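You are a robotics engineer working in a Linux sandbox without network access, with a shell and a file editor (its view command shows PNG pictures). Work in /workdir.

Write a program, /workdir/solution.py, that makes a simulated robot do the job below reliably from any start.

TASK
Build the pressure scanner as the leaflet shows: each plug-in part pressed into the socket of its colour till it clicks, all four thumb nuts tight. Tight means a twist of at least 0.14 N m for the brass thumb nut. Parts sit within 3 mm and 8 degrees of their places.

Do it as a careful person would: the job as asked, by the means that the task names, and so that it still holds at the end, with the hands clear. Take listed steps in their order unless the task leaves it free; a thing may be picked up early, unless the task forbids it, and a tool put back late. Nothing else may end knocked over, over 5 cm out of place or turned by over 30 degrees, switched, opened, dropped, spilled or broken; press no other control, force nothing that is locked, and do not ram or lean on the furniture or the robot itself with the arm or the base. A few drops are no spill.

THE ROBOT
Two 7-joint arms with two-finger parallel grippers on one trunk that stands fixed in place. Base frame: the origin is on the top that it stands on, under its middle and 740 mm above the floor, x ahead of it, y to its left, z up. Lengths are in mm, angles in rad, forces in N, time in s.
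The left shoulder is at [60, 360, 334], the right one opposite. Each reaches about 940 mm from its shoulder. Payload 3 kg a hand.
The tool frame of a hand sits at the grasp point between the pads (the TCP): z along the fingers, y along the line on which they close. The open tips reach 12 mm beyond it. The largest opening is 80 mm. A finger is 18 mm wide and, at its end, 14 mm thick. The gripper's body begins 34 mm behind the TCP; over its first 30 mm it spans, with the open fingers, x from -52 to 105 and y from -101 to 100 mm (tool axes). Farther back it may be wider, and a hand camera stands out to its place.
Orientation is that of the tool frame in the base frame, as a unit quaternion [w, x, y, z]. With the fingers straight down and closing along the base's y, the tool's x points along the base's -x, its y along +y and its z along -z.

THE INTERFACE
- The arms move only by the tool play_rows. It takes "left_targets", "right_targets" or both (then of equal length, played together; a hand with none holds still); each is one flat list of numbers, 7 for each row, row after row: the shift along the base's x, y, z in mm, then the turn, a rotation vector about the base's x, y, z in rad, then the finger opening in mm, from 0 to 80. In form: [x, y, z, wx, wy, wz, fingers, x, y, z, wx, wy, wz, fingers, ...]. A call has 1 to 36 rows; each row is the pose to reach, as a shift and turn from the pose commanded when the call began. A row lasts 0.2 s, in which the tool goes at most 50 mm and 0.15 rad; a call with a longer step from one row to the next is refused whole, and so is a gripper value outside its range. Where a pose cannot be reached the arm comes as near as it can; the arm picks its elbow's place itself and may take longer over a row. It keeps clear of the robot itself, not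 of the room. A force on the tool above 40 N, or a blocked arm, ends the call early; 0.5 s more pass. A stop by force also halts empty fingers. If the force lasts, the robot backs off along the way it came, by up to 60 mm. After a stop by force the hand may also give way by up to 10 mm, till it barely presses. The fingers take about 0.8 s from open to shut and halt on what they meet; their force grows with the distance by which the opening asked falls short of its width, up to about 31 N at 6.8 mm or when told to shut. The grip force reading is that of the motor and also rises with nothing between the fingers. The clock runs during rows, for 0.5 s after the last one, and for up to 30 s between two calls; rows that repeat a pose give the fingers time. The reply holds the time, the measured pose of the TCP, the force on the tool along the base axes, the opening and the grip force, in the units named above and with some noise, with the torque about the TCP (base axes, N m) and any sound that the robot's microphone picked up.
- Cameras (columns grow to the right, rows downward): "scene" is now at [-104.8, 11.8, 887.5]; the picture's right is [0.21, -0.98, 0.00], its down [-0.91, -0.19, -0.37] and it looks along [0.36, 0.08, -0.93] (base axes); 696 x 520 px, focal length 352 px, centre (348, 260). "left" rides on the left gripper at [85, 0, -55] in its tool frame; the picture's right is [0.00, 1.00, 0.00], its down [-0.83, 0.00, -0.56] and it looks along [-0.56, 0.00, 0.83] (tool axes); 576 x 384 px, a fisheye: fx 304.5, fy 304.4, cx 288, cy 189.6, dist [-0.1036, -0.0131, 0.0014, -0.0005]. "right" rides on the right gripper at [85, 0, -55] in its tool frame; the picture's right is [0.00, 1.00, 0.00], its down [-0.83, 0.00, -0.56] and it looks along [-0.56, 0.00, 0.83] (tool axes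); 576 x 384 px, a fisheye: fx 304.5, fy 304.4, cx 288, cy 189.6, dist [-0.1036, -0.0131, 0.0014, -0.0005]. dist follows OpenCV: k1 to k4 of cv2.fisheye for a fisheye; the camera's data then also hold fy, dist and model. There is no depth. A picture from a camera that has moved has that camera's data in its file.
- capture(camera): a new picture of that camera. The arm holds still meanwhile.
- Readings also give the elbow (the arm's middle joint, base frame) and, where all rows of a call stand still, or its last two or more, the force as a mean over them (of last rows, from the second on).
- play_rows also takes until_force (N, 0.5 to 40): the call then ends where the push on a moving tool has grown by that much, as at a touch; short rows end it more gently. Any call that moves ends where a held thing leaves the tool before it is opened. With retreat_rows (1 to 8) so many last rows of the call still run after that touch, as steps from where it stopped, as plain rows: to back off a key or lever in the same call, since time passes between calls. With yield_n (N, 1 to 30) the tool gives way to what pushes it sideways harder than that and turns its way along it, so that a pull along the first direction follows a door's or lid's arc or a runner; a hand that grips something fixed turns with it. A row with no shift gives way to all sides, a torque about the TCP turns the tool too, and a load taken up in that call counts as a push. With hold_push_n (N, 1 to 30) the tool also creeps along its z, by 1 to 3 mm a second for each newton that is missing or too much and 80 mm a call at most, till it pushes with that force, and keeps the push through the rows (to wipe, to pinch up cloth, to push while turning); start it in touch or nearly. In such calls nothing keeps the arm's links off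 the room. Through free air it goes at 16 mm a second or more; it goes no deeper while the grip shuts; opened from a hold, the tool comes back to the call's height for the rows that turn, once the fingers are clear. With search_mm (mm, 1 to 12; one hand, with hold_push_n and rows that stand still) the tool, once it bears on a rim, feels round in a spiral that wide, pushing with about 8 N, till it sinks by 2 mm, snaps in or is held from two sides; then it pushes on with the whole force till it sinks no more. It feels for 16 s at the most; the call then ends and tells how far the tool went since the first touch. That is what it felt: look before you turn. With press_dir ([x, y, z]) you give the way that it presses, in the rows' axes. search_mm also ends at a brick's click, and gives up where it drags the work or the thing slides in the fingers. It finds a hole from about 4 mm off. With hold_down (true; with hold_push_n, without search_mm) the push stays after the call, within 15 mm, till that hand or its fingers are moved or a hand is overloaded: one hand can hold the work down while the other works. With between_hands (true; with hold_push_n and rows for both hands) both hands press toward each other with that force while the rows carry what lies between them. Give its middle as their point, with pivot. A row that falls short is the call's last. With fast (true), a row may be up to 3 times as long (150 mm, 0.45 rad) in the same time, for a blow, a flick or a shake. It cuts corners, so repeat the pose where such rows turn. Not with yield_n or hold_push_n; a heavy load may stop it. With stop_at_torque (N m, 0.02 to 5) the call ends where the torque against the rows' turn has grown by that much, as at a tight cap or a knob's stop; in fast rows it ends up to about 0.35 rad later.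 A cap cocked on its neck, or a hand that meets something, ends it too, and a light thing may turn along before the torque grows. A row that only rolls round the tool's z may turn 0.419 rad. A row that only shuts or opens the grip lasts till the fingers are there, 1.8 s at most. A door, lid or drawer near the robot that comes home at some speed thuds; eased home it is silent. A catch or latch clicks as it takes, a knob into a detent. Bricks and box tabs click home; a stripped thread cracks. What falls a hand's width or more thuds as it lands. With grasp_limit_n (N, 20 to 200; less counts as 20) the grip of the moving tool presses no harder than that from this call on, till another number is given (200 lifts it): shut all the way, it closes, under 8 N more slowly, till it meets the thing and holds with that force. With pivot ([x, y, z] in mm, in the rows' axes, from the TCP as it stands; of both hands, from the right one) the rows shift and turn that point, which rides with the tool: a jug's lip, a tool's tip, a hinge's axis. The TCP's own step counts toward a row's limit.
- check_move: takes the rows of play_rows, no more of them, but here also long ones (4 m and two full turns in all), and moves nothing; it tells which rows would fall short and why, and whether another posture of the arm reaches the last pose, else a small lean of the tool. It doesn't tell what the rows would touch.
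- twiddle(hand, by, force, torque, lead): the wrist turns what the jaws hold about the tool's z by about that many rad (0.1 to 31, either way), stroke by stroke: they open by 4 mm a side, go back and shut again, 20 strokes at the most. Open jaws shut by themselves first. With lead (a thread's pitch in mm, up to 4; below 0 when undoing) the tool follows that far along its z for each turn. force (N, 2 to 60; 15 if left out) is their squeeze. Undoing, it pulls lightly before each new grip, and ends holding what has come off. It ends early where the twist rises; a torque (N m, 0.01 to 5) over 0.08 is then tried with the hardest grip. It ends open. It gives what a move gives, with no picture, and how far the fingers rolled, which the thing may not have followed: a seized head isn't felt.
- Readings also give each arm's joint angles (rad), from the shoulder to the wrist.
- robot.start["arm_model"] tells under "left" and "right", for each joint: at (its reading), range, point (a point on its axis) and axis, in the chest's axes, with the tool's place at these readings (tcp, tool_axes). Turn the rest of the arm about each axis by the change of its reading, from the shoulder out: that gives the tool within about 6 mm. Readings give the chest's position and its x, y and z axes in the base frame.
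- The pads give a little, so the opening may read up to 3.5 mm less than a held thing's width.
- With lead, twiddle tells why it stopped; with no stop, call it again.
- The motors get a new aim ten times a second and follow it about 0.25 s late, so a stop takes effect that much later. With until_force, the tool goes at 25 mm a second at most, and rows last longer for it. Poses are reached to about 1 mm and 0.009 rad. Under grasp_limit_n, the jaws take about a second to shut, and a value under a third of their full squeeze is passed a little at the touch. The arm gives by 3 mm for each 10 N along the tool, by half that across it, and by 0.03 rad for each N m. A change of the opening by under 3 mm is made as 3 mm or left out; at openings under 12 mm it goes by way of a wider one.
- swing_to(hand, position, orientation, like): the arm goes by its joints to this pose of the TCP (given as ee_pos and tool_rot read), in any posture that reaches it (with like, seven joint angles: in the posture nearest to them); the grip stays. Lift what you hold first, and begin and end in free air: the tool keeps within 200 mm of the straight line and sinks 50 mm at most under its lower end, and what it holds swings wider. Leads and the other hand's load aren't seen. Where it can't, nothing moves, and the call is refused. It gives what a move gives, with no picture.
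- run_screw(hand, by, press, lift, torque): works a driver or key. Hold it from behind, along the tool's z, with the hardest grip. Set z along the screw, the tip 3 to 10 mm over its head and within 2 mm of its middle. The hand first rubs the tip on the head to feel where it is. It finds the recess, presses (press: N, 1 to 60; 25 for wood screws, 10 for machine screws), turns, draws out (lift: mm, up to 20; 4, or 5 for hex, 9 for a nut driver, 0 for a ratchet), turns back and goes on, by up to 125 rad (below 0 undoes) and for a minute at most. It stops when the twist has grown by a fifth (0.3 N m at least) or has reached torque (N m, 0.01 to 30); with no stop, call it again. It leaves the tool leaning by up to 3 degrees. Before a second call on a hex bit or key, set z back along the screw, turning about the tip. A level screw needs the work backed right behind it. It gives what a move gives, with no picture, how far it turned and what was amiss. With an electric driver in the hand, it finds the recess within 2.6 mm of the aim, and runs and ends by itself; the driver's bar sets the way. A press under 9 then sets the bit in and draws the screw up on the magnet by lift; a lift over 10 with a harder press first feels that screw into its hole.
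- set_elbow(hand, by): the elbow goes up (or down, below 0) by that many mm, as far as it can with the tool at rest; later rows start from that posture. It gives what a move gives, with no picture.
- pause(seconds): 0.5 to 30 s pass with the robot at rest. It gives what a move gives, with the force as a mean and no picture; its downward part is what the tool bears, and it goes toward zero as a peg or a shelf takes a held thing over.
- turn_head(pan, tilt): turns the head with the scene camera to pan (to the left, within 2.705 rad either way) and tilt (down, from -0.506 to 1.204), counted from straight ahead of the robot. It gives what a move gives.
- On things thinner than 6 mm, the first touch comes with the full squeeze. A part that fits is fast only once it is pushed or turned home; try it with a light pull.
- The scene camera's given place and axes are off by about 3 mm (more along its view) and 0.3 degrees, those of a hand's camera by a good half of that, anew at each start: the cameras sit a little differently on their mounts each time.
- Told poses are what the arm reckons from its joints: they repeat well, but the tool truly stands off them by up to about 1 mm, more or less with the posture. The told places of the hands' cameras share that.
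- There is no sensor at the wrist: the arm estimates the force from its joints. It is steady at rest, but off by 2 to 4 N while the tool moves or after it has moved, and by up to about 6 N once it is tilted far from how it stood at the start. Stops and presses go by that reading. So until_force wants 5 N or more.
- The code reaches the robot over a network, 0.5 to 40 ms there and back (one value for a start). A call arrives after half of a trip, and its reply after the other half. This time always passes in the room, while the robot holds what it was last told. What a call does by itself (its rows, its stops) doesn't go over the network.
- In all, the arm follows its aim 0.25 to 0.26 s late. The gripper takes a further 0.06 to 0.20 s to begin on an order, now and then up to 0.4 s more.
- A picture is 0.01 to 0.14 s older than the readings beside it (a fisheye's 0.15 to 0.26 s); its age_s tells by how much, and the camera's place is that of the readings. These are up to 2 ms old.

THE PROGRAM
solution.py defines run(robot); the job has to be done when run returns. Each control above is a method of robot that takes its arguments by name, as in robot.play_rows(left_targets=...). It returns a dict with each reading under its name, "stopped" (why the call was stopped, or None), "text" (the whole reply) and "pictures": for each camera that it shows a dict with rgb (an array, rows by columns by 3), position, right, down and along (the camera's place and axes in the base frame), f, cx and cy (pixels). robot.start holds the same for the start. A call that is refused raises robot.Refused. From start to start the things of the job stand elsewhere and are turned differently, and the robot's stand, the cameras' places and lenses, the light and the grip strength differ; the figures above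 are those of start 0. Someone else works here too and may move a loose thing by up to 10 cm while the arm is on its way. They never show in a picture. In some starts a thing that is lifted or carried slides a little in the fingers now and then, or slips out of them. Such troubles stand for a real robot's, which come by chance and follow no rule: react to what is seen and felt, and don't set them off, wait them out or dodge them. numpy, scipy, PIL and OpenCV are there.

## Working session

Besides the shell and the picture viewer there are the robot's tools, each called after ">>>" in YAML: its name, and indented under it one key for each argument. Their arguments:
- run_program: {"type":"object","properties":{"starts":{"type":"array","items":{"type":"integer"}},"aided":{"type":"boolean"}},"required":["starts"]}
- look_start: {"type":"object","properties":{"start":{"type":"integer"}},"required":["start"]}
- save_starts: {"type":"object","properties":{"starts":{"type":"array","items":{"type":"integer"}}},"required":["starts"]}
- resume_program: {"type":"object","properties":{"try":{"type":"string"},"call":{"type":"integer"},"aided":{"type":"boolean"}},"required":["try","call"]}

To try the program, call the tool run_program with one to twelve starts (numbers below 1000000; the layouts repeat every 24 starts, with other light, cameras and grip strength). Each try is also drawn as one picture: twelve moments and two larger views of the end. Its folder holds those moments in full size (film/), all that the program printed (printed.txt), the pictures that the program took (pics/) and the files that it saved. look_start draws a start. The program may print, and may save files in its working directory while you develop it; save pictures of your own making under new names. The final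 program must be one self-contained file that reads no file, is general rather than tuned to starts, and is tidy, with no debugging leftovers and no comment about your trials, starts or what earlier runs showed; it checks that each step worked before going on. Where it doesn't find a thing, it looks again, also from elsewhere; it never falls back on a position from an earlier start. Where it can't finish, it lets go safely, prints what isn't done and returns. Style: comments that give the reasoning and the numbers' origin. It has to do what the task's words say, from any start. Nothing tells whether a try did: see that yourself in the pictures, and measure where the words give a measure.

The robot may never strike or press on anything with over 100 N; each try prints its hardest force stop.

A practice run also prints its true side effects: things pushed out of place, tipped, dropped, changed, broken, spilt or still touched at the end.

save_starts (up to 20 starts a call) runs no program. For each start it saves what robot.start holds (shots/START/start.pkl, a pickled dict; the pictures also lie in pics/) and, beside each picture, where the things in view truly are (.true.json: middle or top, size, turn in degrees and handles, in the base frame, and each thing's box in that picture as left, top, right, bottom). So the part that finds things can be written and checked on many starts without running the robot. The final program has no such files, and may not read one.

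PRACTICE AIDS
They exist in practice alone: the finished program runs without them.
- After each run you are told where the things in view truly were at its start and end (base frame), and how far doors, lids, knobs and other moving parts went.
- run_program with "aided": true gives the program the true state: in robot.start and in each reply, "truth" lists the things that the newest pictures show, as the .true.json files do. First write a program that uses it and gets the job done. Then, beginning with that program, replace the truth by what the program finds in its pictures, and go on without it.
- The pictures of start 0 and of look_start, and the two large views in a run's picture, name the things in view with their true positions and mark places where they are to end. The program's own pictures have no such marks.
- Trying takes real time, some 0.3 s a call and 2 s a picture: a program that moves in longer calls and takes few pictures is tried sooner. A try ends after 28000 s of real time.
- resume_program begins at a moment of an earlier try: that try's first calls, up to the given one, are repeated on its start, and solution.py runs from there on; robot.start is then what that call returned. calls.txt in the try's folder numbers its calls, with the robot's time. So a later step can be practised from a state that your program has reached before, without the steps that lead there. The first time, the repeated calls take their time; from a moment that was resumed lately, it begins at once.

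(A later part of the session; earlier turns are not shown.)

```bash
cd /workdir; wc -l src/*; cat src/90_job.py
```

```text
   16 src/00_head.py
   91 src/10_geometry.py
   59 src/15_colours.py
  159 src/20_shapes.py
  112 src/25_parts.py
  156 src/30_view.py
   99 src/35_match.py
  132 src/40_find.py
  146 src/50_arm.py
  124 src/60_motion.py
  154 src/70_space.py
  134 src/75_lookout.py
  171 src/80_grasp.py
  348 src/90_job.py
 1901 total


# -------------------------------------------------------------------------------------- the job

ATTEMPTS = 12  # for each step
PLUG_LENGTH = 6
PRESS = 28  # push fits take up to 24 N, and the arm may overrate its push by 4 N
THREAD_START = 4.5  # a nut slips down its post till it is this far above its seat
THREAD_TURN = THREAD_START / 0.8 * 2 * math.pi  # an M5 thread has a pitch of 0.8
TWIST = 0.22  # N m: well above the task's 0.14, and below the 0.3 at which the fingers slip
# How far a part may be off: as it is gripped, and as it is seated, in the base's axes;
# while it is held, and if it has slid down or swivelled between the pads, in the tool's.
GRIPPED = (2, 2, 0.1, 0.02, 0.02, 0.02)
SEATED = (0.5, 0.5, 2, 0.03, 0.03, 0.03)
HELD = (0.5, 0.3, 0.2, 0.02, 0.02, 0.02)
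SLID = (0.4, 0.3, 3, 0.03, 0.15, 0.02)


class Job:
    """Does the leaflet's steps, each till it is seen and felt to have worked."""

    def __init__(self, robot):
        self.link = Link(robot)
        self.space = Space([Arm(self.link, "right"), Arm(self.link, "left")])
        self.lookout = Lookout(self.space)
        self.arm = self.space.arms[0]  # the one that handled a part last
        self.to_do = list(STEPS)
        self.set_down = False  # whether this step's part was let go in its place
        self.misses = 0  # how often it did not go in
        self.wound = 0  # how far it has been turned, if it is a nut

    def build(self):
        self.persist(self.lookout.first_survey)
        while self.to_do:
            kind, place = self.to_do[0]
            self.space.mishaps, self.lookout.hint = [], None
            self.set_down, self.misses, self.wound = False, 0, 0
            if kind is NUT:
                self.persist(self.install, kind, np.add(place, THREAD_START * Z))
                self.persist(self.tighten, place)
            else:
                self.persist(self.install, kind, place)
            self.add_to_work(kind, place)
            self.to_do.pop(0)

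    def persist(self, action, *arguments):
        for _ in range(ATTEMPTS):
            try:
                return action(*arguments)
            except (Setback, self.link.robot.Refused) as setback:
                print(f"Trying again: {setback}.")
                self.back_off()
        raise Impasse("there were too many setbacks")

    def seat(self, place):
        return self.lookout.base_pose @ pose_of(place)

    def install(self, kind, place):
        """Gets a part into its place, from wherever it lies or is held."""
        eye = None
        for _ in range(2 * self.set_down):  # it may be there after all
            view = self.lookout.look_at(centre_of(kind, self.seat(place)), 170, [0, 0.3, PLUMB], away_from=eye)
            self.see_work(view)
            if self.shows_fitted(view, kind, place):
                return
            eye = view.eye
        self.set_down = False
        for _ in range(4):  # enough to move it into the open and turn it off its head
            if not self.arm.held:
                self.pick(kind, self.lookout.find(kind), place)
            if self.arm.held.square:
                self.fit(kind, place)
                return
            self.lay_down()
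        raise Setback(f"the {kind.name} cannot be gripped squarely")

    @property
    def clicked(self):
        return any("snap" in sound or "click" in sound for sound in self.link.sounds)

    def add_to_work(self, kind, place):
        lookout = self.lookout
        lookout.work = lookout.work._replace(shape=lookout.work.shape.joined(kind.shape, place))
        if kind.large:
            lookout.work = lookout.work._replace(shade=kind.shade, patch=kind.patch, least=0.13)
            lookout.loose_boards.pop(0)
            self.space.things.pop(kind.name, None)
        self.space.things[BASE.name] = lookout.work.shape, lookout.base_pose

    # Taking up and laying down

    def pick(self, kind, match, place):
        grasp, arm, joints = choose_grasp(self.space, kind, match, self.seat(place))
        self.arm = arm
        arm.grip(grasp.opening)
        self.space.travel(arm, joints)
        view = arm.look()
        if Match(kind.shape, match.pose, [view], LEVEL, spans=WIDE).quality < 0.6 * kind.least:
            raise Setback(f"the {kind.name} is no longer where it was")
        pose = rest_fit(kind, [match.pose], [*match.views, view]).pose
        if kind.round:  # its turn about its own axis means nothing, so the planned one stands
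            pose = shifted(match.pose, centre_of(kind, pose) - centre_of(kind, match.pose))
        tool = pose @ inverse(grasp.hold)
        arm.move(above(tool, 28))
        short = arm.feel(tool)
        if short > 1:
            arm.move(above(arm.tool, 0.5))
        if distance(arm.tool, tool) > 3:
            self.space.mishaps.append((arm, tool))
            raise Setback(f"the fingers did not get down round the {kind.name}")
        arm.grip(0)
        if not self.grips(grasp.width):
            arm.grip(grasp.opening)
            self.space.mishaps.append((arm, tool))
            raise Setback(f"the fingers did not close on the {kind.name}")
        # Closing centres the part between the pads, wherever the hand came to stand.
        slip = placed(inverse(arm.tool), tool[None, :3, 3])[0] * [1, 0, 1]
        arm.held = grasp._replace(hold=shifted(grasp.hold, slip))
        self.see_grip()
        self.lookout.emptied.append(centre_of(kind, pose))
        self.space.things.pop(kind.name, None)
        arm.move(shifted(arm.aim, RISE * Z), step=12)
        self.check_hold()

    def see_grip(self):
        """Notes how far off the pads' middle a part was gripped, before it is lifted and can slide."""
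        view, grasp = self.arm.look(), self.arm.held
        guesses = view.tool @ shifted(grasp.hold, np.outer([-2, 0, 2], X))
        match = closest_of(Match(grasp.kind.shape, guess, [view], GRIPPED, spans=WIDE) for guess in guesses)
        off = centre_of(grasp.kind, inverse(view.tool) @ match.pose) - centre_of(grasp.kind, grasp.hold)
        if match.edges > 0.3 and np.linalg.norm(off) < 3.5:
            self.arm.held = grasp._replace(hold=shifted(grasp.hold, off))

    def grips(self, width):
        return -3.5 < self.arm.gap - width < 1.5  # the pads give by up to 3.5 mm

    def check_hold(self):
        arm = self.arm
        if arm.held and arm.gap < 3:
            name, arm.held, self.lookout.hint = arm.held.kind.name, None, np.append(arm.tool[:2, 3], 15)
            raise Setback(f"the {name} slipped out of the fingers")

    def lay_down(self, anyhow=False):
        arm = self.arm
        tools, costs = layings(self.lookout, arm)
        tool = tools[self.space.go_to_best([arm], shifted(tools, RISE * Z), costs)[1]]
        self.see_hold()
        grasp = arm.held
        arm.move(shifted(tool, (CLUTTER + 2) * Z))
        arm.feel(shifted(tool, -8 * Z))
        lowest = placed(arm.tool, np.vstack([hand_points(arm.gap), arm.load]))[:, 2].min()
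        if lowest > 5.5 and not anyhow:  # the lowest rail is 6 high
            self.space.mishaps.append((arm, shifted(tool, RISE * Z)))
            raise Setback(f"something lies where the {grasp.kind.name} was to be laid")
        arm.move(shifted(arm.tool, 0.3 * Z))
        self.lookout.hint = centre_of(grasp.kind, arm.tool @ grasp.hold)
        self.let_go(grasp.width + 12)
        arm.move(shifted(arm.aim, RISE * Z), step=15)

    def let_go(self, opening):
        self.arm.grip(opening)
        self.arm.held = None

    def back_off(self):
        """Raises any low hand into free air, and notes whether a part was lost."""
        for arm in self.space.arms:
            lowest = placed(arm.tool, np.vstack([hand_points(arm.gap), arm.load]))[:, 2].min()
            if lowest < POST_TOP and self.space.clearance(arm, arm.joints[None])[0] < 12:
                arm.feel(shifted(arm.aim, min(POST_TOP + 12 - lowest, RISE) * Z), step=5)
        with contextlib.suppress(Setback):
            self.check_hold()

    # Fitting

    def see_hold(self):
        """Takes a view past the held part, if any, and notes how that sits in the fingers now."""
        self.check_hold()
        view, grasp = self.arm.look(), self.arm.held
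        if not grasp:
            return view
        shape, guess, axes = grasp.kind.shape, view.tool @ grasp.hold, view.tool[:3, :3]
        stayed = Match(shape, guess, [view], GRIPPED, axes)
        slides = grid([0], [0], [0, 3, 6], [0], np.arange(-5, 6) / 10, [0])
        poses = nudged(guess, slides, np.array(grasp.kind.pinch), axes)
        likeliest = poses[np.argsort(-agreement(shape, poses, [view])[0])[:3]]
        slid = closest_of(Match(shape, pose, [view], SLID, axes, WIDE) for pose in [*poses[slides[:, 4] == 0], *likeliest])
        if slid.fit > max(1.3 * stayed.fit, 0.25):
            hold = inverse(view.tool) @ slid.pose
            pitch = np.clip(grasp.pitch - turn_between(grasp.hold, hold)[1], LOWEST_PITCH, HIGHEST_PITCH)
            self.arm.held = grasp._replace(hold=hold, pitch=pitch)
            raise Setback(f"the {grasp.kind.name} has shifted in the fingers")
        return view.past(guess, shape.solids)

    def see_work(self, view):
        """Brings the base's pose up to date. If it has been moved, seeks it from high up and either side."""
        work, guess = self.lookout.work, self.lookout.base_pose
        guesses = [guess, *climb(work.shape, np.array([guess] * 10), [view], (3, 3, 0, 0, 0, 0.04))[:2]]
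        match = closest_of(Match(work.shape, pose, [view], LEVEL, spans=WIDE) for pose in guesses)
        if match.edges > 0.3 and match.fit > 0.18:  # chance gives a quarter of the edges at most
            self.space.things[BASE.name] = work.shape, level_pose(match.pose[:3, 3] * [1, 1, 0], yaw_of(match.pose))
            return
        middle, axes, views = guess[:3, 3], hand_axes(circle(16)), []
        for side in (-1, 1):
            tools = pose_of(middle + 200 * Z + side * (self.aside + 70) * axes[..., 1], axes)
            with contextlib.suppress(Setback):
                self.space.go_to_best([self.arm], tools)
                views.append(self.see_hold())
        if views:
            self.lookout.place_large(work, views, middle - 250, middle + 250)
        raise Setback("the base is no longer where it was")

    @property
    def aside(self):
        """A held board hides what is under it, so the camera has to look from this far beside."""
        return np.abs(self.arm.load[:, 1]).max() + 70 if self.arm.held and self.arm.held.kind.large else 0

    def line_up(self, kind, place):
        """Carries the held part over its seat; returns the tool pose that puts it there."""
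        arm = self.arm
        rise = (POST_TOP + 14 + 20 * kind.large - place[2]) * Z  # a board's end dips if it swivels
        tools, costs = fittings(self.space, arm.held, self.seat(place))
        tool = tools[np.argmin(costs + self.space.reach(arm, tools)[1])]
        self.space.go_to_best([arm], shifted(tool, rise + np.outer([-self.aside, self.aside], tool[:3, 1])))
        self.see_work(self.see_hold())
        tools, costs = fittings(self.space, arm.held, self.seat(place))
        nearest = np.argmax(tools[:, :3, 1] @ tool[:3, 1])
        if costs[nearest] == np.inf or tools[nearest, 2, 2] > -math.cos(0.3) or not self.grips(arm.held.width):
            arm.held = arm.held._replace(square=False)
            raise Setback(f"the {kind.name} cannot be fitted as it is held")
        arm.move(shifted(tools[nearest], rise), step=20)
        if kind.large:
            self.see_hold()
        return tools[nearest]

    def fit(self, kind, place):
        arm = self.arm
        self.insert(kind, self.line_up(kind, place), PLUG_LENGTH if kind.plug else POST_TOP - place[2])
        self.set_down, self.lookout.hint = True, centre_of(kind, arm.tool @ arm.held.hold)
        self.let_go(arm.held.width + 4.5)  # wider, the fingers would catch on the neighbours
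        self.check_fitted(kind, place)

    def insert(self, kind, tool, depth):
        """Lowers the held part that deep over its posts or into its socket, where it must click."""
        arm, self.link.sounds = self.arm, []

        def is_down():
            return self.clicked or arm.tool[2, 3] - tool[2, 3] < 3.2

        arm.move(shifted(tool, (depth + 7) * Z), step=12)
        arm.feel(shifted(tool, -2.5 * Z), step=1, force=12 if kind.plug else 8)  # enough to slide in on a chamfer
        if not is_down():  # it bears on a rim
            arm.search(12 if kind.plug else 8)
        if kind.plug and is_down() and not self.clicked:
            arm.feel(shifted(arm.aim, -(PRESS * GIVE[2] + 5) * Z), step=1, force=PRESS)
        self.check_hold()
        if not (self.clicked if kind.plug else is_down()):
            self.misses += 1
            arm.held = arm.held._replace(square=self.misses % 2 == 1)  # after two misses, grip it anew
            raise Setback(f"the {kind.name} did not go home")
        arm.move(shifted(arm.tool, 0.3 * Z))

    def check_fitted(self, kind, place):
        """Draws the hand up off a part and makes sure that it stays in its place."""
        self.arm.move(shifted(self.arm.aim, 40 * Z), step=15)
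        view = self.arm.look()
        if not self.shows_fitted(view, kind, place):
            raise Setback(f"the {kind.name} is not seen in its place")

    def shows_fitted(self, view, kind, place):
        """Whether the view shows the part within the task's 3 mm and 8 degrees of its place."""
        seat, shape = self.seat(place), kind.shape.set_on(self.lookout.work.shape, place)
        match = Match(shape, seat, [view], SEATED, spans=WIDE)
        askew = math.degrees(np.linalg.norm(turn_between(match.pose, seat)))
        # An empty post scores up to 0.3. A plug has been heard to click, so less will do for it.
        return match.fit > (0.2 if kind.plug else 0.33) and distance(match.pose, seat) < 3 and askew < 8

    # Tightening

    def stroke(self):
        """The longest run of rolls, from where the hand is, for which it has room and reach."""
        arm, chain = self.arm, self.arm.chain
        rolls = np.sort((spread(chain.low[6] + 0.15, chain.high[6] - 0.15, 0.1) - arm.joints[6]) * chain.sense[6])
        joints = arm.joints + np.outer(rolls * chain.sense[6], np.eye(7)[6])
        hands = hands_at(chain.links(joints)[:, -1], arm.gap)
        room = np.minimum(self.space.arm_clearance(arm, joints), self.space.distance(hands, BASE.name).min(1))
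        here = np.abs(rolls).argmin()
        run = np.cumsum(room < min(10, room[here] - 1))
        free = rolls[run == run[here]][int(run[here] > 0):]
        return free[0], free[-1]

    def tighten(self, place):
        """Runs a nut down its post, stroke by stroke, till it withstands the TWIST."""
        grasp = grasps(NUT, np.eye(4))[0]
        tools, costs = fittings(self.space, grasp, self.seat(place))
        self.arm, index = self.space.go_to_best(self.space.arms, shifted(tools, 45 * Z), costs)
        self.arm.grip(grasp.opening)
        self.see_work(self.arm.look())
        if self.arm.feel(fittings(self.space, grasp, self.seat(place))[0][index], step=3) > 2:
            raise Setback("the fingers did not get down round the thumb nut")
        limit = self.wound + 1.5 * THREAD_TURN
        while self.wound < 0.85 * THREAD_TURN or not self.is_tight(grasp):
            start, end = self.stroke()
            if self.wound > limit or end - start < 0.7:
                self.space.mishaps.append((self.arm, shifted(tools[index], 45 * Z)))
                raise Setback("the thumb nut did not get tight")
            self.arm.roll(start)
            self.twist(grasp, end - start, stop_at_torque=0.6)  # more than that, and the hand has met something
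            self.wound += end - start
        self.check_fitted(NUT, place)

    def twist(self, grasp, angle, **options):
        """Grips the nut, turns it and lets go; returns how far the hand turned if the torque stopped it."""
        arm = self.arm
        arm.grip(0)
        before, gripped = arm.tool, self.grips(grasp.width)
        stopped = gripped and arm.roll(angle, **options)
        angle = np.linalg.norm(turn_between(before, arm.tool))
        arm.grip(grasp.opening)
        if not gripped:
            raise Setback("the fingers did not close on the thumb nut")
        return angle if "torque" in str(stopped) else np.inf

    def is_tight(self, grasp):
        """The arm's torque estimate wanders, and stops one twist in five at once even on a loose nut.

        So a nut counts as tight only when five slow twists in a row are stopped at once.
        """
        start, end = self.stroke()
        self.arm.roll(max(min(end - 1.2, 0), start))
        return all(self.twist(grasp, 0.4, step=0.05, stop_at_torque=TWIST) < 0.25 for _ in range(5))

    def finish(self):
        """Lays down what is still held and takes the hands out of the way."""
        with contextlib.suppress(Impasse):
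            self.persist(lambda: self.arm.held and self.lay_down(anyhow=True))
        for arm in self.space.arms:
            with contextlib.suppress(Impasse):
                self.persist(self.space.park, arm)


def run(robot):
    job = Job(robot)
    try:
        job.build()
        print("The pressure scanner is built.")
    except Impasse as impasse:
        print(f"Stopped, as {impasse}. Not done: {', '.join(kind.name for kind, _ in job.to_do)}.")
    job.finish()
```

```bash
cd /workdir; cat dev/lg dev/hooks.py dev/mk.sh; ls
```

```text
#!/usr/bin/env python3
# lg RUN [from_call to_call] [-a all calls] [-g regex]
import sys,re,glob
a=sys.argv[1:]; al='-a' in a; a=[x for x in a if x!='-a']; g=None
if '-g' in a: i=a.index('-g'); g=a[i+1]; del a[i:i+2]
ds=sorted(glob.glob('/workdir/runs/'+(a[0].replace('_','_start') if '_' in a[0] else a[0]+'_*')),key=lambda d:int(d.split('start')[1])); lo,hi=(int(a[1]),int(a[2])) if len(a)>2 else (0,1e9)
for d in ds:
  for l in open(d+'/log.txt'):
    m=re.match(r'\s*[\d.]+ c(\d+) (.*)',l)
    if not m:
        if not g: print(l.rstrip())
        continue
    c,t=int(m.group(1)),m.group(2)
    if not lo<=c<=hi: continue
    if g:
        if not re.search(g,t): continue
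    elif not al and (t.startswith('  view') or t.startswith('PRINT') or (t.startswith('   .') and 'STOP' not in t and 'HEARD' not in t)): continue
    t=re.sub(r'stopped in row \d+ \(\w+ hand\): ','',t).replace('the force on the tool changed by as much as was asked','touch').replace("{'until_force': 6}",'uf'); t=re.sub(r'; the commanded po.*?(?= HEARD|$)','',t)
    print((d.split('start')[1]+':' if len(ds)>1 else '')+f'c{c}',re.sub(r'\[ ','[',re.sub(' +',' ',t)).strip()[:190])

# ---- development hooks
import pickle, traceback
np.set_printoptions(precision=1, suppress=True, linewidth=200)
_L = open('log.txt', 'w'); _S = {'n': 0, 'calls': 0, 'job': None}
def log(*a):
    j = _S['job']; print(f"{j.link.readings['time'] if j else 0:6.1f} c{_S['calls']}", *a, file=_L, flush=True)
def fp(P): return f"{P[:3,3]} yaw {math.degrees(yaw_of(P)):.0f} tilt {math.degrees(math.acos(np.clip(P[2,2],-1,1))):.1f}"
def wrap(owner, name, after=None, before=None):
    f = globals()[name] if owner is None else getattr(owner, name)
    def g(*a, **k):
        if before: before(*a, **k)
        try: r = f(*a, **k)
        except Exception as e:
            if not getattr(e, 'logged', 0): e.logged = 1; log('!!', name, type(e).__name__, str(e)[:200])
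            raise
        if after: after(r, *a, **k)
        return r
    globals().__setitem__(name, g) if owner is None else setattr(owner, name, g)
def _call(r, link, control, **k):
    _S['calls'] += 1; R = link.readings; side = k.get('hand') or ('left' if 'left_targets' in k else 'right')
    o = {a: b for a, b in k.items() if a in ('until_force', 'hold_push_n', 'search_mm', 'stop_at_torque')}
    log('   .', control[:5], side[0], np.array(R[side + '_ee_pos']), 'F', np.array(R[side + '_force']), 'gap', R[side + '_finger_gap'], o or '', r and 'STOP ' + str(r)[:110] or '', R.get('heard') and 'HEARD ' + str(R['heard']) or '')
wrap(Link, 'call', _call)
_vi = View.__init__
def _init(self, picture, gap, *a): _vi(self, picture, gap, *a); self.raw = picture, gap
View.__init__ = _init
def _look(v, arm):
    _S['calls'] += 1; _S['n'] += 1; v.n = _S['n']; j = _S['job']
    pickle.dump(dict(picture=v.raw[0], gap=v.raw[1], side=arm.side, mount=arm.mount, table=arm.table, truth=_S.get('truth'), done=len(STEPS)-len(j.to_do), joints={a.side: a.joints for a in j.space.arms},
                     things={k: p for k, (s, p) in j.space.things.items()}, hold=arm.held and arm.held.hold), open(f'v{v.n:03d}.pkl', 'wb'))
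    log('  view', v.n, arm.side, v.eye)
wrap(Arm, 'look', _look)
wrap(Job, '__init__', lambda r, j, robot: _S.update(job=j))
wrap(None, 'rest_fit', lambda m, k, g, vs: log('  fit', k.name, [v.n for v in vs], f'q{m.quality:.2f} e{m.edges:.2f} c{m.colours:.2f}', fp(m.pose), _err(k, m.pose)))
def _err(k, P):
    t = _true(k, P); return f"ERR {centre_of(k, P) - t['centre']} tilt {t['tilt']}" if t else ''
wrap(None, 'choose_grasp', lambda r, *a: log('GRASP', r[1].side, f'cost {r[0].cost:.1f} square {r[0].square} lay {r[0].pitch:.2f} open {r[0].opening}', fp(a[2].pose @ inverse(r[0].hold)), 'room', a[0].arm_clearance(r[1], r[2][None])))
wrap(Job, 'install', before=lambda j, k, p: log('STEP', len(STEPS) - len(j.to_do), k.name, p))
_M = []
def _q(m): return f'f{m.fit:.2f} e{m.edges:.2f} c{m.colours:.2f}'
def _best(ms): return max(ms, key=lambda m: m.fit)
def _matched(r, m, shape, guess, views, spreads, *a, **k):
    import sys; f = sys._getframe(2); fn = f.f_code.co_qualname
    if fn == 'Job.see_hold': _M.clear()
    _M.append(m); j = _S['job']
    if fn.startswith('Job.see_hold') and len(_M) == 7: _hold(views[0], j)
    if fn.startswith('Job.see_work') and len(_M) == 3: b = _best(_M); log('  work', _q(b), fp(b.pose), _err(BASE, b.pose))
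    if fn == 'Job.shows_fitted': log('  seated', _q(m), fp(inverse(guess) @ m.pose))
    del _M[:-8]
wrap(Match, '__init__', _matched)
wrap(Job, 'see_work', before=lambda *a: _M.clear())
def _true(kind, pose):
    c = centre_of(kind, pose); T = [t for t in _S.get('truth') or [] if kind.name.split()[0] in t['name']]
    return min(T, key=lambda t: np.linalg.norm(t['centre'] - c)) if T else None
def _hold(v, j):
    k, h = j.arm.held.kind, j.arm.held.hold
    def d(m): P = inverse(v.tool) @ m.pose; return f"{_q(m)} {(P @ np.append(k.pinch,1) - h @ np.append(k.pinch,1))[:3]} {np.degrees(turn_between(h, P))[1]:.0f}"
    t = _true(k, v.tool @ h)
    log('  hold', d(_M[0]), '| slid', d(_best(_M[1:])), t and f"TRUE {(t['centre'] - centre_of(k, v.tool @ h)) @ v.tool[:3, :3]} tilt {t['tilt']}")
wrap(Job, 'see_hold')
wrap(Job, 'insert', lambda r, j, k, t, d: log('  INSERTED off', j.arm.tool[:3, 3] - t[:3, 3]), lambda j, k, t, d: log('  insert at', fp(t)))
for _n in ('pick', 'lay_down', 'fit', 'tighten', 'check_fitted', 'line_up'): wrap(Job, _n)
def _nut(j):
    t = _true(NUT, shifted(j.arm.tool, -6 * Z)); return t and (t['centre'], t['yaw'])
wrap(Job, 'twist', lambda r, j, g, a, **k: _S.setdefault('tw', []).append(f'S{a:.1f}' + '!' * int(r < 9) if a > .45 else '-' if r > 9 else f'{r:.2f}'))
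wrap(Job, 'tighten', lambda r, j, p: log('  TIGHT', *_S.pop('tw'), _true(NUT, j.seat(p))['centre'][2]))
wrap(Job, 'see_grip', lambda r, j: log('  grip', j.arm.gap, j.arm.reading('finger_force'), _q(_best(_M[-3:])), (j.arm.held.hold - _S['h'])[:3, 3]), lambda j: _S.update(h=j.arm.held.hold))
def _state(r, j, *a):
    pickle.dump(dict(left=len(j.to_do) - 1, base=j.lookout.base_pose), open('state.pkl', 'wb')); log('DONE', a[0].name)
wrap(Job, 'add_to_work', _state)
_run = run
SKIP = 0
def run(robot):
    cap = robot.capture
    class R:
        def __getattr__(self, n): return getattr(robot, n)
        def capture(self, **k):
            r = cap(**k); _S['truth'] = r.get('truth'); return r
    if SKIP:
        def skip(r, j, robot):
            j.space.things['base'] = BASE.shape, pose_of([2000, 0, 0])
            for _ in range(SKIP): j.add_to_work(*j.to_do.pop(0))
        wrap(Job, '__init__', skip)
    try: _run(R())
    except Exception: log(traceback.format_exc()); raise
    log('END')
_print = print
def print(*a, **k):
    if 'file' in k: return _print(*a, **k)
    log('PRINT', *a)
    if a != _S.get('last'): _print(*a)
    _S['last'] = a
cd /workdir; cat src/*.py dev/hooks.py > solution.py; for l in "$@"; do echo "$l" >> solution.py; done; python3 -c "import solution" && rm -f log.txt
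dev
pics
runs
shots
solution.py
src
start0
```

```bash
cd /workdir; cat src/00* src/10* src/20* src/25*
```

```text
"""Builds the pressure scanner in the order of its leaflet.

Lengths are in mm, angles in rad, forces in N. A pose is a 4 x 4 matrix in the base frame.
"""
import contextlib
import copy
import functools
import heapq
import math
import time
import typing

import cv2
import numpy as np
from scipy.spatial.transform import Rotation


# ------------------------------------------------------------------------------------ geometry

X, Y, Z = np.eye(3)


def unit(v):
    return v / (np.linalg.norm(v, axis=-1, keepdims=True) + 1e-12)


def rotation(vector):
    return Rotation.from_rotvec(np.reshape(vector, (-1, 3))).as_matrix().reshape(np.shape(vector) + (3,))


def turn_between(a, b):
    """The rotation vector, in the base's axes, that turns pose a to pose b."""
    return Rotation.from_matrix(b[:3, :3] @ a[:3, :3].T).as_rotvec()


def pose_of(position=(0, 0, 0), axes=np.eye(3)):
    """One pose, or a stack of them where the arguments are stacks."""
    position = np.asarray(position, float)
    pose = np.zeros(np.broadcast_shapes(position.shape[:-1], axes.shape[:-2]) + (4, 4))
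    pose[..., :3, :3], pose[..., :3, 3], pose[..., 3, 3] = axes, position, 1
    return pose


def level_pose(position, yaw):
    return pose_of(position, rotation(np.multiply.outer(yaw, Z)))


def yaw_of(pose):
    return math.atan2(pose[1, 0], pose[0, 0])


def shifted(pose, by):
    return pose_of(pose[..., :3, 3] + by, pose[..., :3, :3])


def inverse(pose):
    return np.linalg.inv(pose)


def turned(pose, vectors):
    return vectors @ np.swapaxes(pose[..., :3, :3], -1, -2)


def placed(pose, points):
    return turned(pose, points) + pose[..., None, :3, 3]


def nudged(pose, values, pivot=np.zeros(3), axes=np.eye(3)):
    """The pose shifted by values[:3] and turned by values[3:] about a point of its own."""
    centred = pose @ pose_of(pivot)
    shift, turn = values[..., :3] @ axes.T, values[..., 3:] @ axes.T
    return pose_of(centred[..., :3, 3] + shift, rotation(turn) @ centred[..., :3, :3]) @ pose_of(-pivot)


def distance(a, b):
    return float(np.linalg.norm(a[:3, 3] - b[:3, 3]))


def grid(*axes):
    """All combinations of the values along the axes, one to a row."""
    return np.stack(np.meshgrid(*axes, indexing="ij"), -1).reshape(-1, len(axes)).astype(float)


def spread(low, high, step):
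    """Evenly spaced values from low to high, no more than step apart."""
    return np.linspace(low, high, math.ceil((high - low) / step - 1e-9) + 1)


def circle(count):
    return np.arange(count) * 2 * math.pi / count


def box_distance(points, low, high):
    """Signed distance of points from a box whose sides lie along the axes."""
    excess = np.maximum(np.asarray(low) - points, points - np.asarray(high))
    return np.linalg.norm(np.maximum(excess, 0), axis=-1) + np.minimum(excess.max(-1), 0)


def behind_boxes(points, eye, boxes):
    """For each point and each (low, high) box: does the box cut the line of sight?"""
    sight = eye - points
    length = np.linalg.norm(sight, axis=1, keepdims=True)
    reach = (boxes[None] - points[:, None, None]) / (sight / length + 1e-12)[:, None, None]
    enter, leave = reach.min(2).max(2), reach.max(2).min(2)
    # A line that merely starts on the box or grazes it passes.
    return np.minimum(leave, length) - np.maximum(enter, 0) > 0.3



# --------------------------------------------------------------------------------------- shapes

def even_directions(count):
    height = 1 - (2 * np.arange(count) + 1) / count
    angle, radius = np.arange(count) * math.pi * (3 - math.sqrt(5)), np.sqrt(1 - height ** 2)
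    return np.column_stack([radius * np.cos(angle), radius * np.sin(angle), height])


DIRECTIONS = even_directions(600)  # about 8 degrees apart


def inner(low, high, step):
    """The middles of equal pieces, each about step long."""
    count = max(1, round((high - low) / step))
    return low + (np.arange(count) + 0.5) * (high - low) / count


def spokes(radius, step):
    angles = circle(max(8, round(2 * math.pi * radius / step)))
    return np.column_stack([np.cos(angles), np.sin(angles), 0 * angles])


class Shape:
    """A rigid thing made of blocks and upright cylinders, sampled for matching with pictures.

    An edge sample holds a point, its tangent, the normals of the two faces that meet there,
    a radius (for the outline of a cylinder, which shifts with the point of view), the index
    of its solid and a weight. A face sample holds a point, its normal, its solid, the area
    that it counts for, and its shade when it faces up and when it faces sideways.
    """

    def __init__(self, step):
        self.step = step
        self.edges = np.zeros((0, 15))
        self.faces = np.zeros((0, 10))
        self.solids = np.zeros((0, 2, 3))
        self.screens = np.zeros((0, 2, 3))  # boxes that do nothing but hide it

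    def _add_edge(self, points, tangent, first, second, radius=0, weight=1):
        tail = np.array([radius, len(self.solids) - 1, weight], float)
        rows = np.hstack(np.broadcast_arrays(points, tangent, first, second, tail))
        self.edges = np.vstack([self.edges, rows])

    def _add_face(self, points, normal, area, finish):
        if finish:
            shades = [list(SHADES).index(shade) for shade in FINISHES.get(finish, (finish, finish))]
            tail = np.tile([len(self.solids) - 1, area / len(points), *shades], (len(points), 1))
            self.faces = np.vstack([self.faces, np.hstack([*np.broadcast_arrays(points, normal), tail])])

    def block(self, middle, size, bottom, top, finish, weight=1, step=None):
        step = step or self.step
        ends = np.array([[middle[0] - size[0] / 2, middle[1] - size[1] / 2, bottom],
                         [middle[0] + size[0] / 2, middle[1] + size[1] / 2, top]])
        self.solids = np.concatenate([self.solids, ends[None]])
        thin = top - bottom < 2.5  # its lower edges blur into the upper ones
        axes = np.eye(3)
        for a, b, c in ((0, 1, 2), (1, 0, 2), (2, 0, 1)):
            for i, j in ((0, 0), (0, 1), (1, 0), (1, 1)):
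                if not thin or (a != 2 and j == 1):
                    points = grid(inner(*ends[:, a], step), [ends[i, b]], [ends[j, c]]) @ axes[[a, b, c]]
                    self._add_edge(points, axes[a], (2 * i - 1) * axes[b], (2 * j - 1) * axes[c], weight=weight)
            for i in (0, 1):
                if not thin or a == 2:
                    points = grid([ends[i, a]], *(inner(*ends[:, k], 1.5 * step) for k in (b, c))) @ axes[[a, b, c]]
                    area = np.prod(ends[1, [b, c]] - ends[0, [b, c]])
                    self._add_face(points, (2 * i - 1) * axes[a], weight * area, finish)
        return self

    def cylinder(self, middle, radius, bottom, top, finish, bore=0, weight=1, emphasis=1):
        """With emphasis, a small feature that tells which way round a thing is counts for more."""
        x, y = middle
        self.solids = np.concatenate([self.solids, [[[x - radius, y - radius, bottom], [x + radius, y + radius, top]]]])
        outward = spokes(radius, self.step)
        for height in inner(bottom, top, self.step):
            self._add_face([x, y, height] + radius * outward, outward,
                           emphasis * 2 * math.pi * radius * min(self.step, top - bottom), finish)
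            for side in (-radius, radius):
                self._add_edge(np.array([[x, y, height]]), Z, Z, -Z, side, weight)
        for height, normal in ((bottom, -Z), (top, Z)):
            self._add_edge([x, y, height] + radius * outward, np.cross(Z, outward), normal, outward, weight=weight)
            rings = np.vstack([r * spokes(r, self.step) for r in inner(bore, radius, self.step)])
            self._add_face([x, y, height] + rings, normal, emphasis * math.pi * (radius ** 2 - bore ** 2), finish)
            if bore:
                self.ring(middle, bore, height, normal, weight)
                self._add_face([x, y, height] + bore / 2 * spokes(0, 1), normal, 3 * math.pi * bore ** 2, "hole")
        return self

    def ring(self, middle, radius, height, normal=Z, weight=1):
        """A circle drawn on a face of the solid that was added last."""
        outward = spokes(radius, self.step)
        self._add_edge([*middle, height] + radius * outward, np.cross(Z, outward), normal, normal, weight=weight)
        return self

    def frame(self, middle, size, height, weight=1):
        """A rectangle drawn on top of the solid that was added last."""
        for a, along, across in ((0, X, Y), (1, Y, X)):
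            for side in (-0.5, 0.5):
                run = inner(-size[a] / 2, size[a] / 2, self.step)
                points = [*middle, height] + np.outer(run, along) + side * size[1 - a] * across
                self._add_edge(points, along, Z, Z, weight=weight)
        return self

    def joined(self, other, shift):
        """A new shape of this one and another on top of it, which is shifted but not turned."""
        edges, faces = other.edges.copy(), other.faces[::3].copy()  # fewer samples do for the whole
        faces[:, 7] *= 3
        edges[:, :3] += shift
        faces[:, :3] += shift
        edges[:, 13] += len(self.solids)
        faces[:, 6] += len(self.solids)
        lit = box_distance(self.faces[:, :2], *(other.bounds + shift)[:, :2]) > 0  # the rest is in deep shade
        whole = Shape(self.step)
        whole.edges, whole.faces = np.vstack([self.edges, edges]), np.vstack([self.faces[lit], faces])
        whole.solids = np.concatenate([self.solids, other.solids + shift])
        return whole

    def set_on(self, other, shift):
        """This shape, as far as it shows when it is joined to the other with that shift."""
        shape = copy.copy(self)
        shape.screens = other.solids - shift
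        return shape

    def _unhidden(self, points, solid, eye):
        hidden = behind_boxes(points, eye, np.concatenate([self.solids, self.screens]))
        hidden[np.arange(len(points)), solid.astype(int)] = False
        return ~hidden.any(1)

    def edges_seen(self, eye):
        """Points, tangents and weights of the edges in sight from eye (in the shape's frame)."""
        points, tangents = self.edges[:, :3], self.edges[:, 3:6]
        points = points + self.edges[:, 12:13] * unit(np.cross(tangents, eye - points))
        sight = unit(eye - points)
        facing = np.maximum((sight * self.edges[:, 6:9]).sum(1), (sight * self.edges[:, 9:12]).sum(1))
        # A face seen nearly edge-on is too narrow to resolve; a cylinder's outline always shows.
        seen = (facing > 0.12) | (self.edges[:, 12] != 0)
        seen[seen] = self._unhidden(points[seen], self.edges[seen, 13], eye)
        return points[seen], tangents[seen], self.edges[seen, 14]

    @functools.lru_cache(maxsize=None)
    def areas_seen(self, direction):
        """The apparent area of each face sample from one of the DIRECTIONS."""
        areas = self.faces[:, 7] * np.maximum(self.faces[:, 3:6] @ DIRECTIONS[direction], 0)
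        seen = areas > 0
        areas[seen] *= self._unhidden(self.faces[seen, :3], self.faces[seen, 6], 1e4 * DIRECTIONS[direction])
        return areas

    @property
    def points(self):
        return np.vstack([self.edges[:, :3], self.faces[:, :3]])

    @property
    def bounds(self):
        return np.array([self.solids[:, 0].min(0), self.solids[:, 1].max(0)])

    @property
    def middle(self):
        return self.bounds.mean(0)


# ---------------------------------------------------------------------------------------- parts
# All sizes were measured on the kit with the hand cameras. A part's frame has its origin under
# its middle, and its axes run like the base's once the part is in place.

POSTS = [(-62, 40), (62, 40), (62, -8), (-62, -8)]
POST_TOP = 55
SENSOR_SOCKETS = {"white": (48, -32), "blue": (16, -32), "yellow": (-16, -32), "red": (-48, -32)}


def base_shape():
    shape = Shape(2).block((0, 0), (149, 103), 11, 13, "white", weight=0.5, step=6)
    shape.block((0, 0), (120, 80), 0, 10, None, weight=0, step=40)  # its feet do not show
    for foot in POSTS + [(-62, -42), (0, -42), (62, -42)]:
        shape.cylinder(foot, 4.6, 13.4, 21, "brass", emphasis=4)
    for post in POSTS:
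        shape.cylinder(post, 2.45, 21.4, POST_TOP - 1, None)
    return shape


def board_shape(size, colour, holes, sockets):
    shape = Shape(1.5).block((0, 0), size, 0, 2, colour, weight=0.5, step=5)
    for hole in holes:
        shape.ring(hole, 2.8, 2.2).ring(hole, 5.05, 2.2)
    for middle, outside, inside, top, finish in sockets:
        shape.block(middle, outside, 2, top, finish, step=2.5).frame(middle, inside, top, weight=0.5)
    return shape


def sensor_board_shape():
    sockets = [(middle, (20, 20), (16, 11), 9, colour) for colour, middle in SENSOR_SOCKETS.items()]
    shape = board_shape((143.7, 97.6), "green", POSTS, sockets)
    return shape.block((0, 4), (35.8, 13.8), 2, 14.8, "black", step=2.5)


def logger_board_shape():
    sockets = [((-16, 0), (40, 20.2), (32.4, 12.4), 12, "black"), ((24, 0), (18, 22), (12, 16.2), 12, "orange")]
    return board_shape((143.6, 65.7), "blue", grid([-62, 62], [-24, 24]), sockets)


def sensor_shape(colour):
    shape = Shape(1.5).block((0, 0), (17.8, 17.8), 6, 18, colour).block((0, 0), (13.8, 9), 0, 6, "black")
    for x in (-4.5, 4.5):
        shape.cylinder((x, 0), 1.8, 18, 24.5, "black", weight=0.5, emphasis=2)
    return shape


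def terminal_shape():
    shape = Shape(1.5).block((0, 0), (9, 13.8), 0, 6, "black").block((0, 0), (15.8, 19.8), 6, 20, "orange")
    for y in (-5, 5):
        shape.cylinder((0, y), 2.2, 20, 20.4, "steel", weight=0.5)
    return shape


def controller_shape():
    shape = Shape(1.5).block((0, 0), (30, 10), 0, 6, "black").block((0, 0), (39.8, 19.8), 6, 14, "black")
    return shape.block((0, 0), (18, 14), 14, 16, "steel")


def spacer_shape():
    return Shape(1.5).cylinder((0, 0), 6, 0, 20, "steel", bore=2.8)


def nut_shape():
    return Shape(1.5).cylinder((0, 0), 8.85, 0, 12, "brass", bore=2.55)


class Kind(typing.NamedTuple):
    name: str
    shape: Shape
    shade: str  # it is spotted by a patch of this shade
    patch: float  # of about this radius
    least: float  # a match must be this good: between what it scores and what look-alikes do
    turns: int = 1  # in how many ways round it is the same
    pinch: tuple = ()  # where the pads hold it, high enough to clear what lies round its place
    widths: tuple = ()  # its width there along x and y; 0 where no finger fits

    @property
    def large(self):
        return self.turns == 1

    @property
    def plug(self):
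        return self.turns == 2

    @property
    def round(self):
        return self.turns > 2


def sensor(colour):
    shade, least = ("light", 0.27) if colour == "white" else (colour, 0.15)
    return Kind(f"{colour} sensor", sensor_shape(colour), shade, 10, least, 2, (0, 0, 13.5), (18, 18))


BASE = Kind("base", base_shape(), "grey", 65, 0.2)
SENSOR_BOARD = Kind("sensor board", sensor_board_shape(), "green", 62, 0.2, 1, (0, 4, 9.5), (36, 14))
LOGGER_BOARD = Kind("logger board", logger_board_shape(), "blue", 50, 0.2, 1, (-5, 0, 9.5), (0, 20))
TERMINAL = Kind("terminal block", terminal_shape(), "orange", 10, 0.2, 2, (0, 0, 14.5), (16, 20))
CONTROLLER = Kind("controller", controller_shape(), "neutral", 16, 0.1, 2, (0, 0, 13.5), (40, 20))
SPACER = Kind("spacer", spacer_shape(), "light", 6.5, 0.48, 24, (0, 0, 12), (12, 12))
NUT = Kind("thumb nut", nut_shape(), "yellow", 9, 0.42, 24, (0, 0, 12), (17.5, 17.5))

# The leaflet's steps 2 to 7: each part with its place in the base's frame.
STEPS = [(SENSOR_BOARD, (0, 0, 21)),
         *((sensor(colour), (*socket, 24.3)) for colour, socket in SENSOR_SOCKETS.items()),
         *((SPACER, (*post, 23)) for post in POSTS),
         (LOGGER_BOARD, (0, 16, 43)),
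         *((NUT, (*post, 45)) for post in POSTS),
         (TERMINAL, (24, 16, 49.3)),
         (CONTROLLER, (-16, 16, 49.3))]
```

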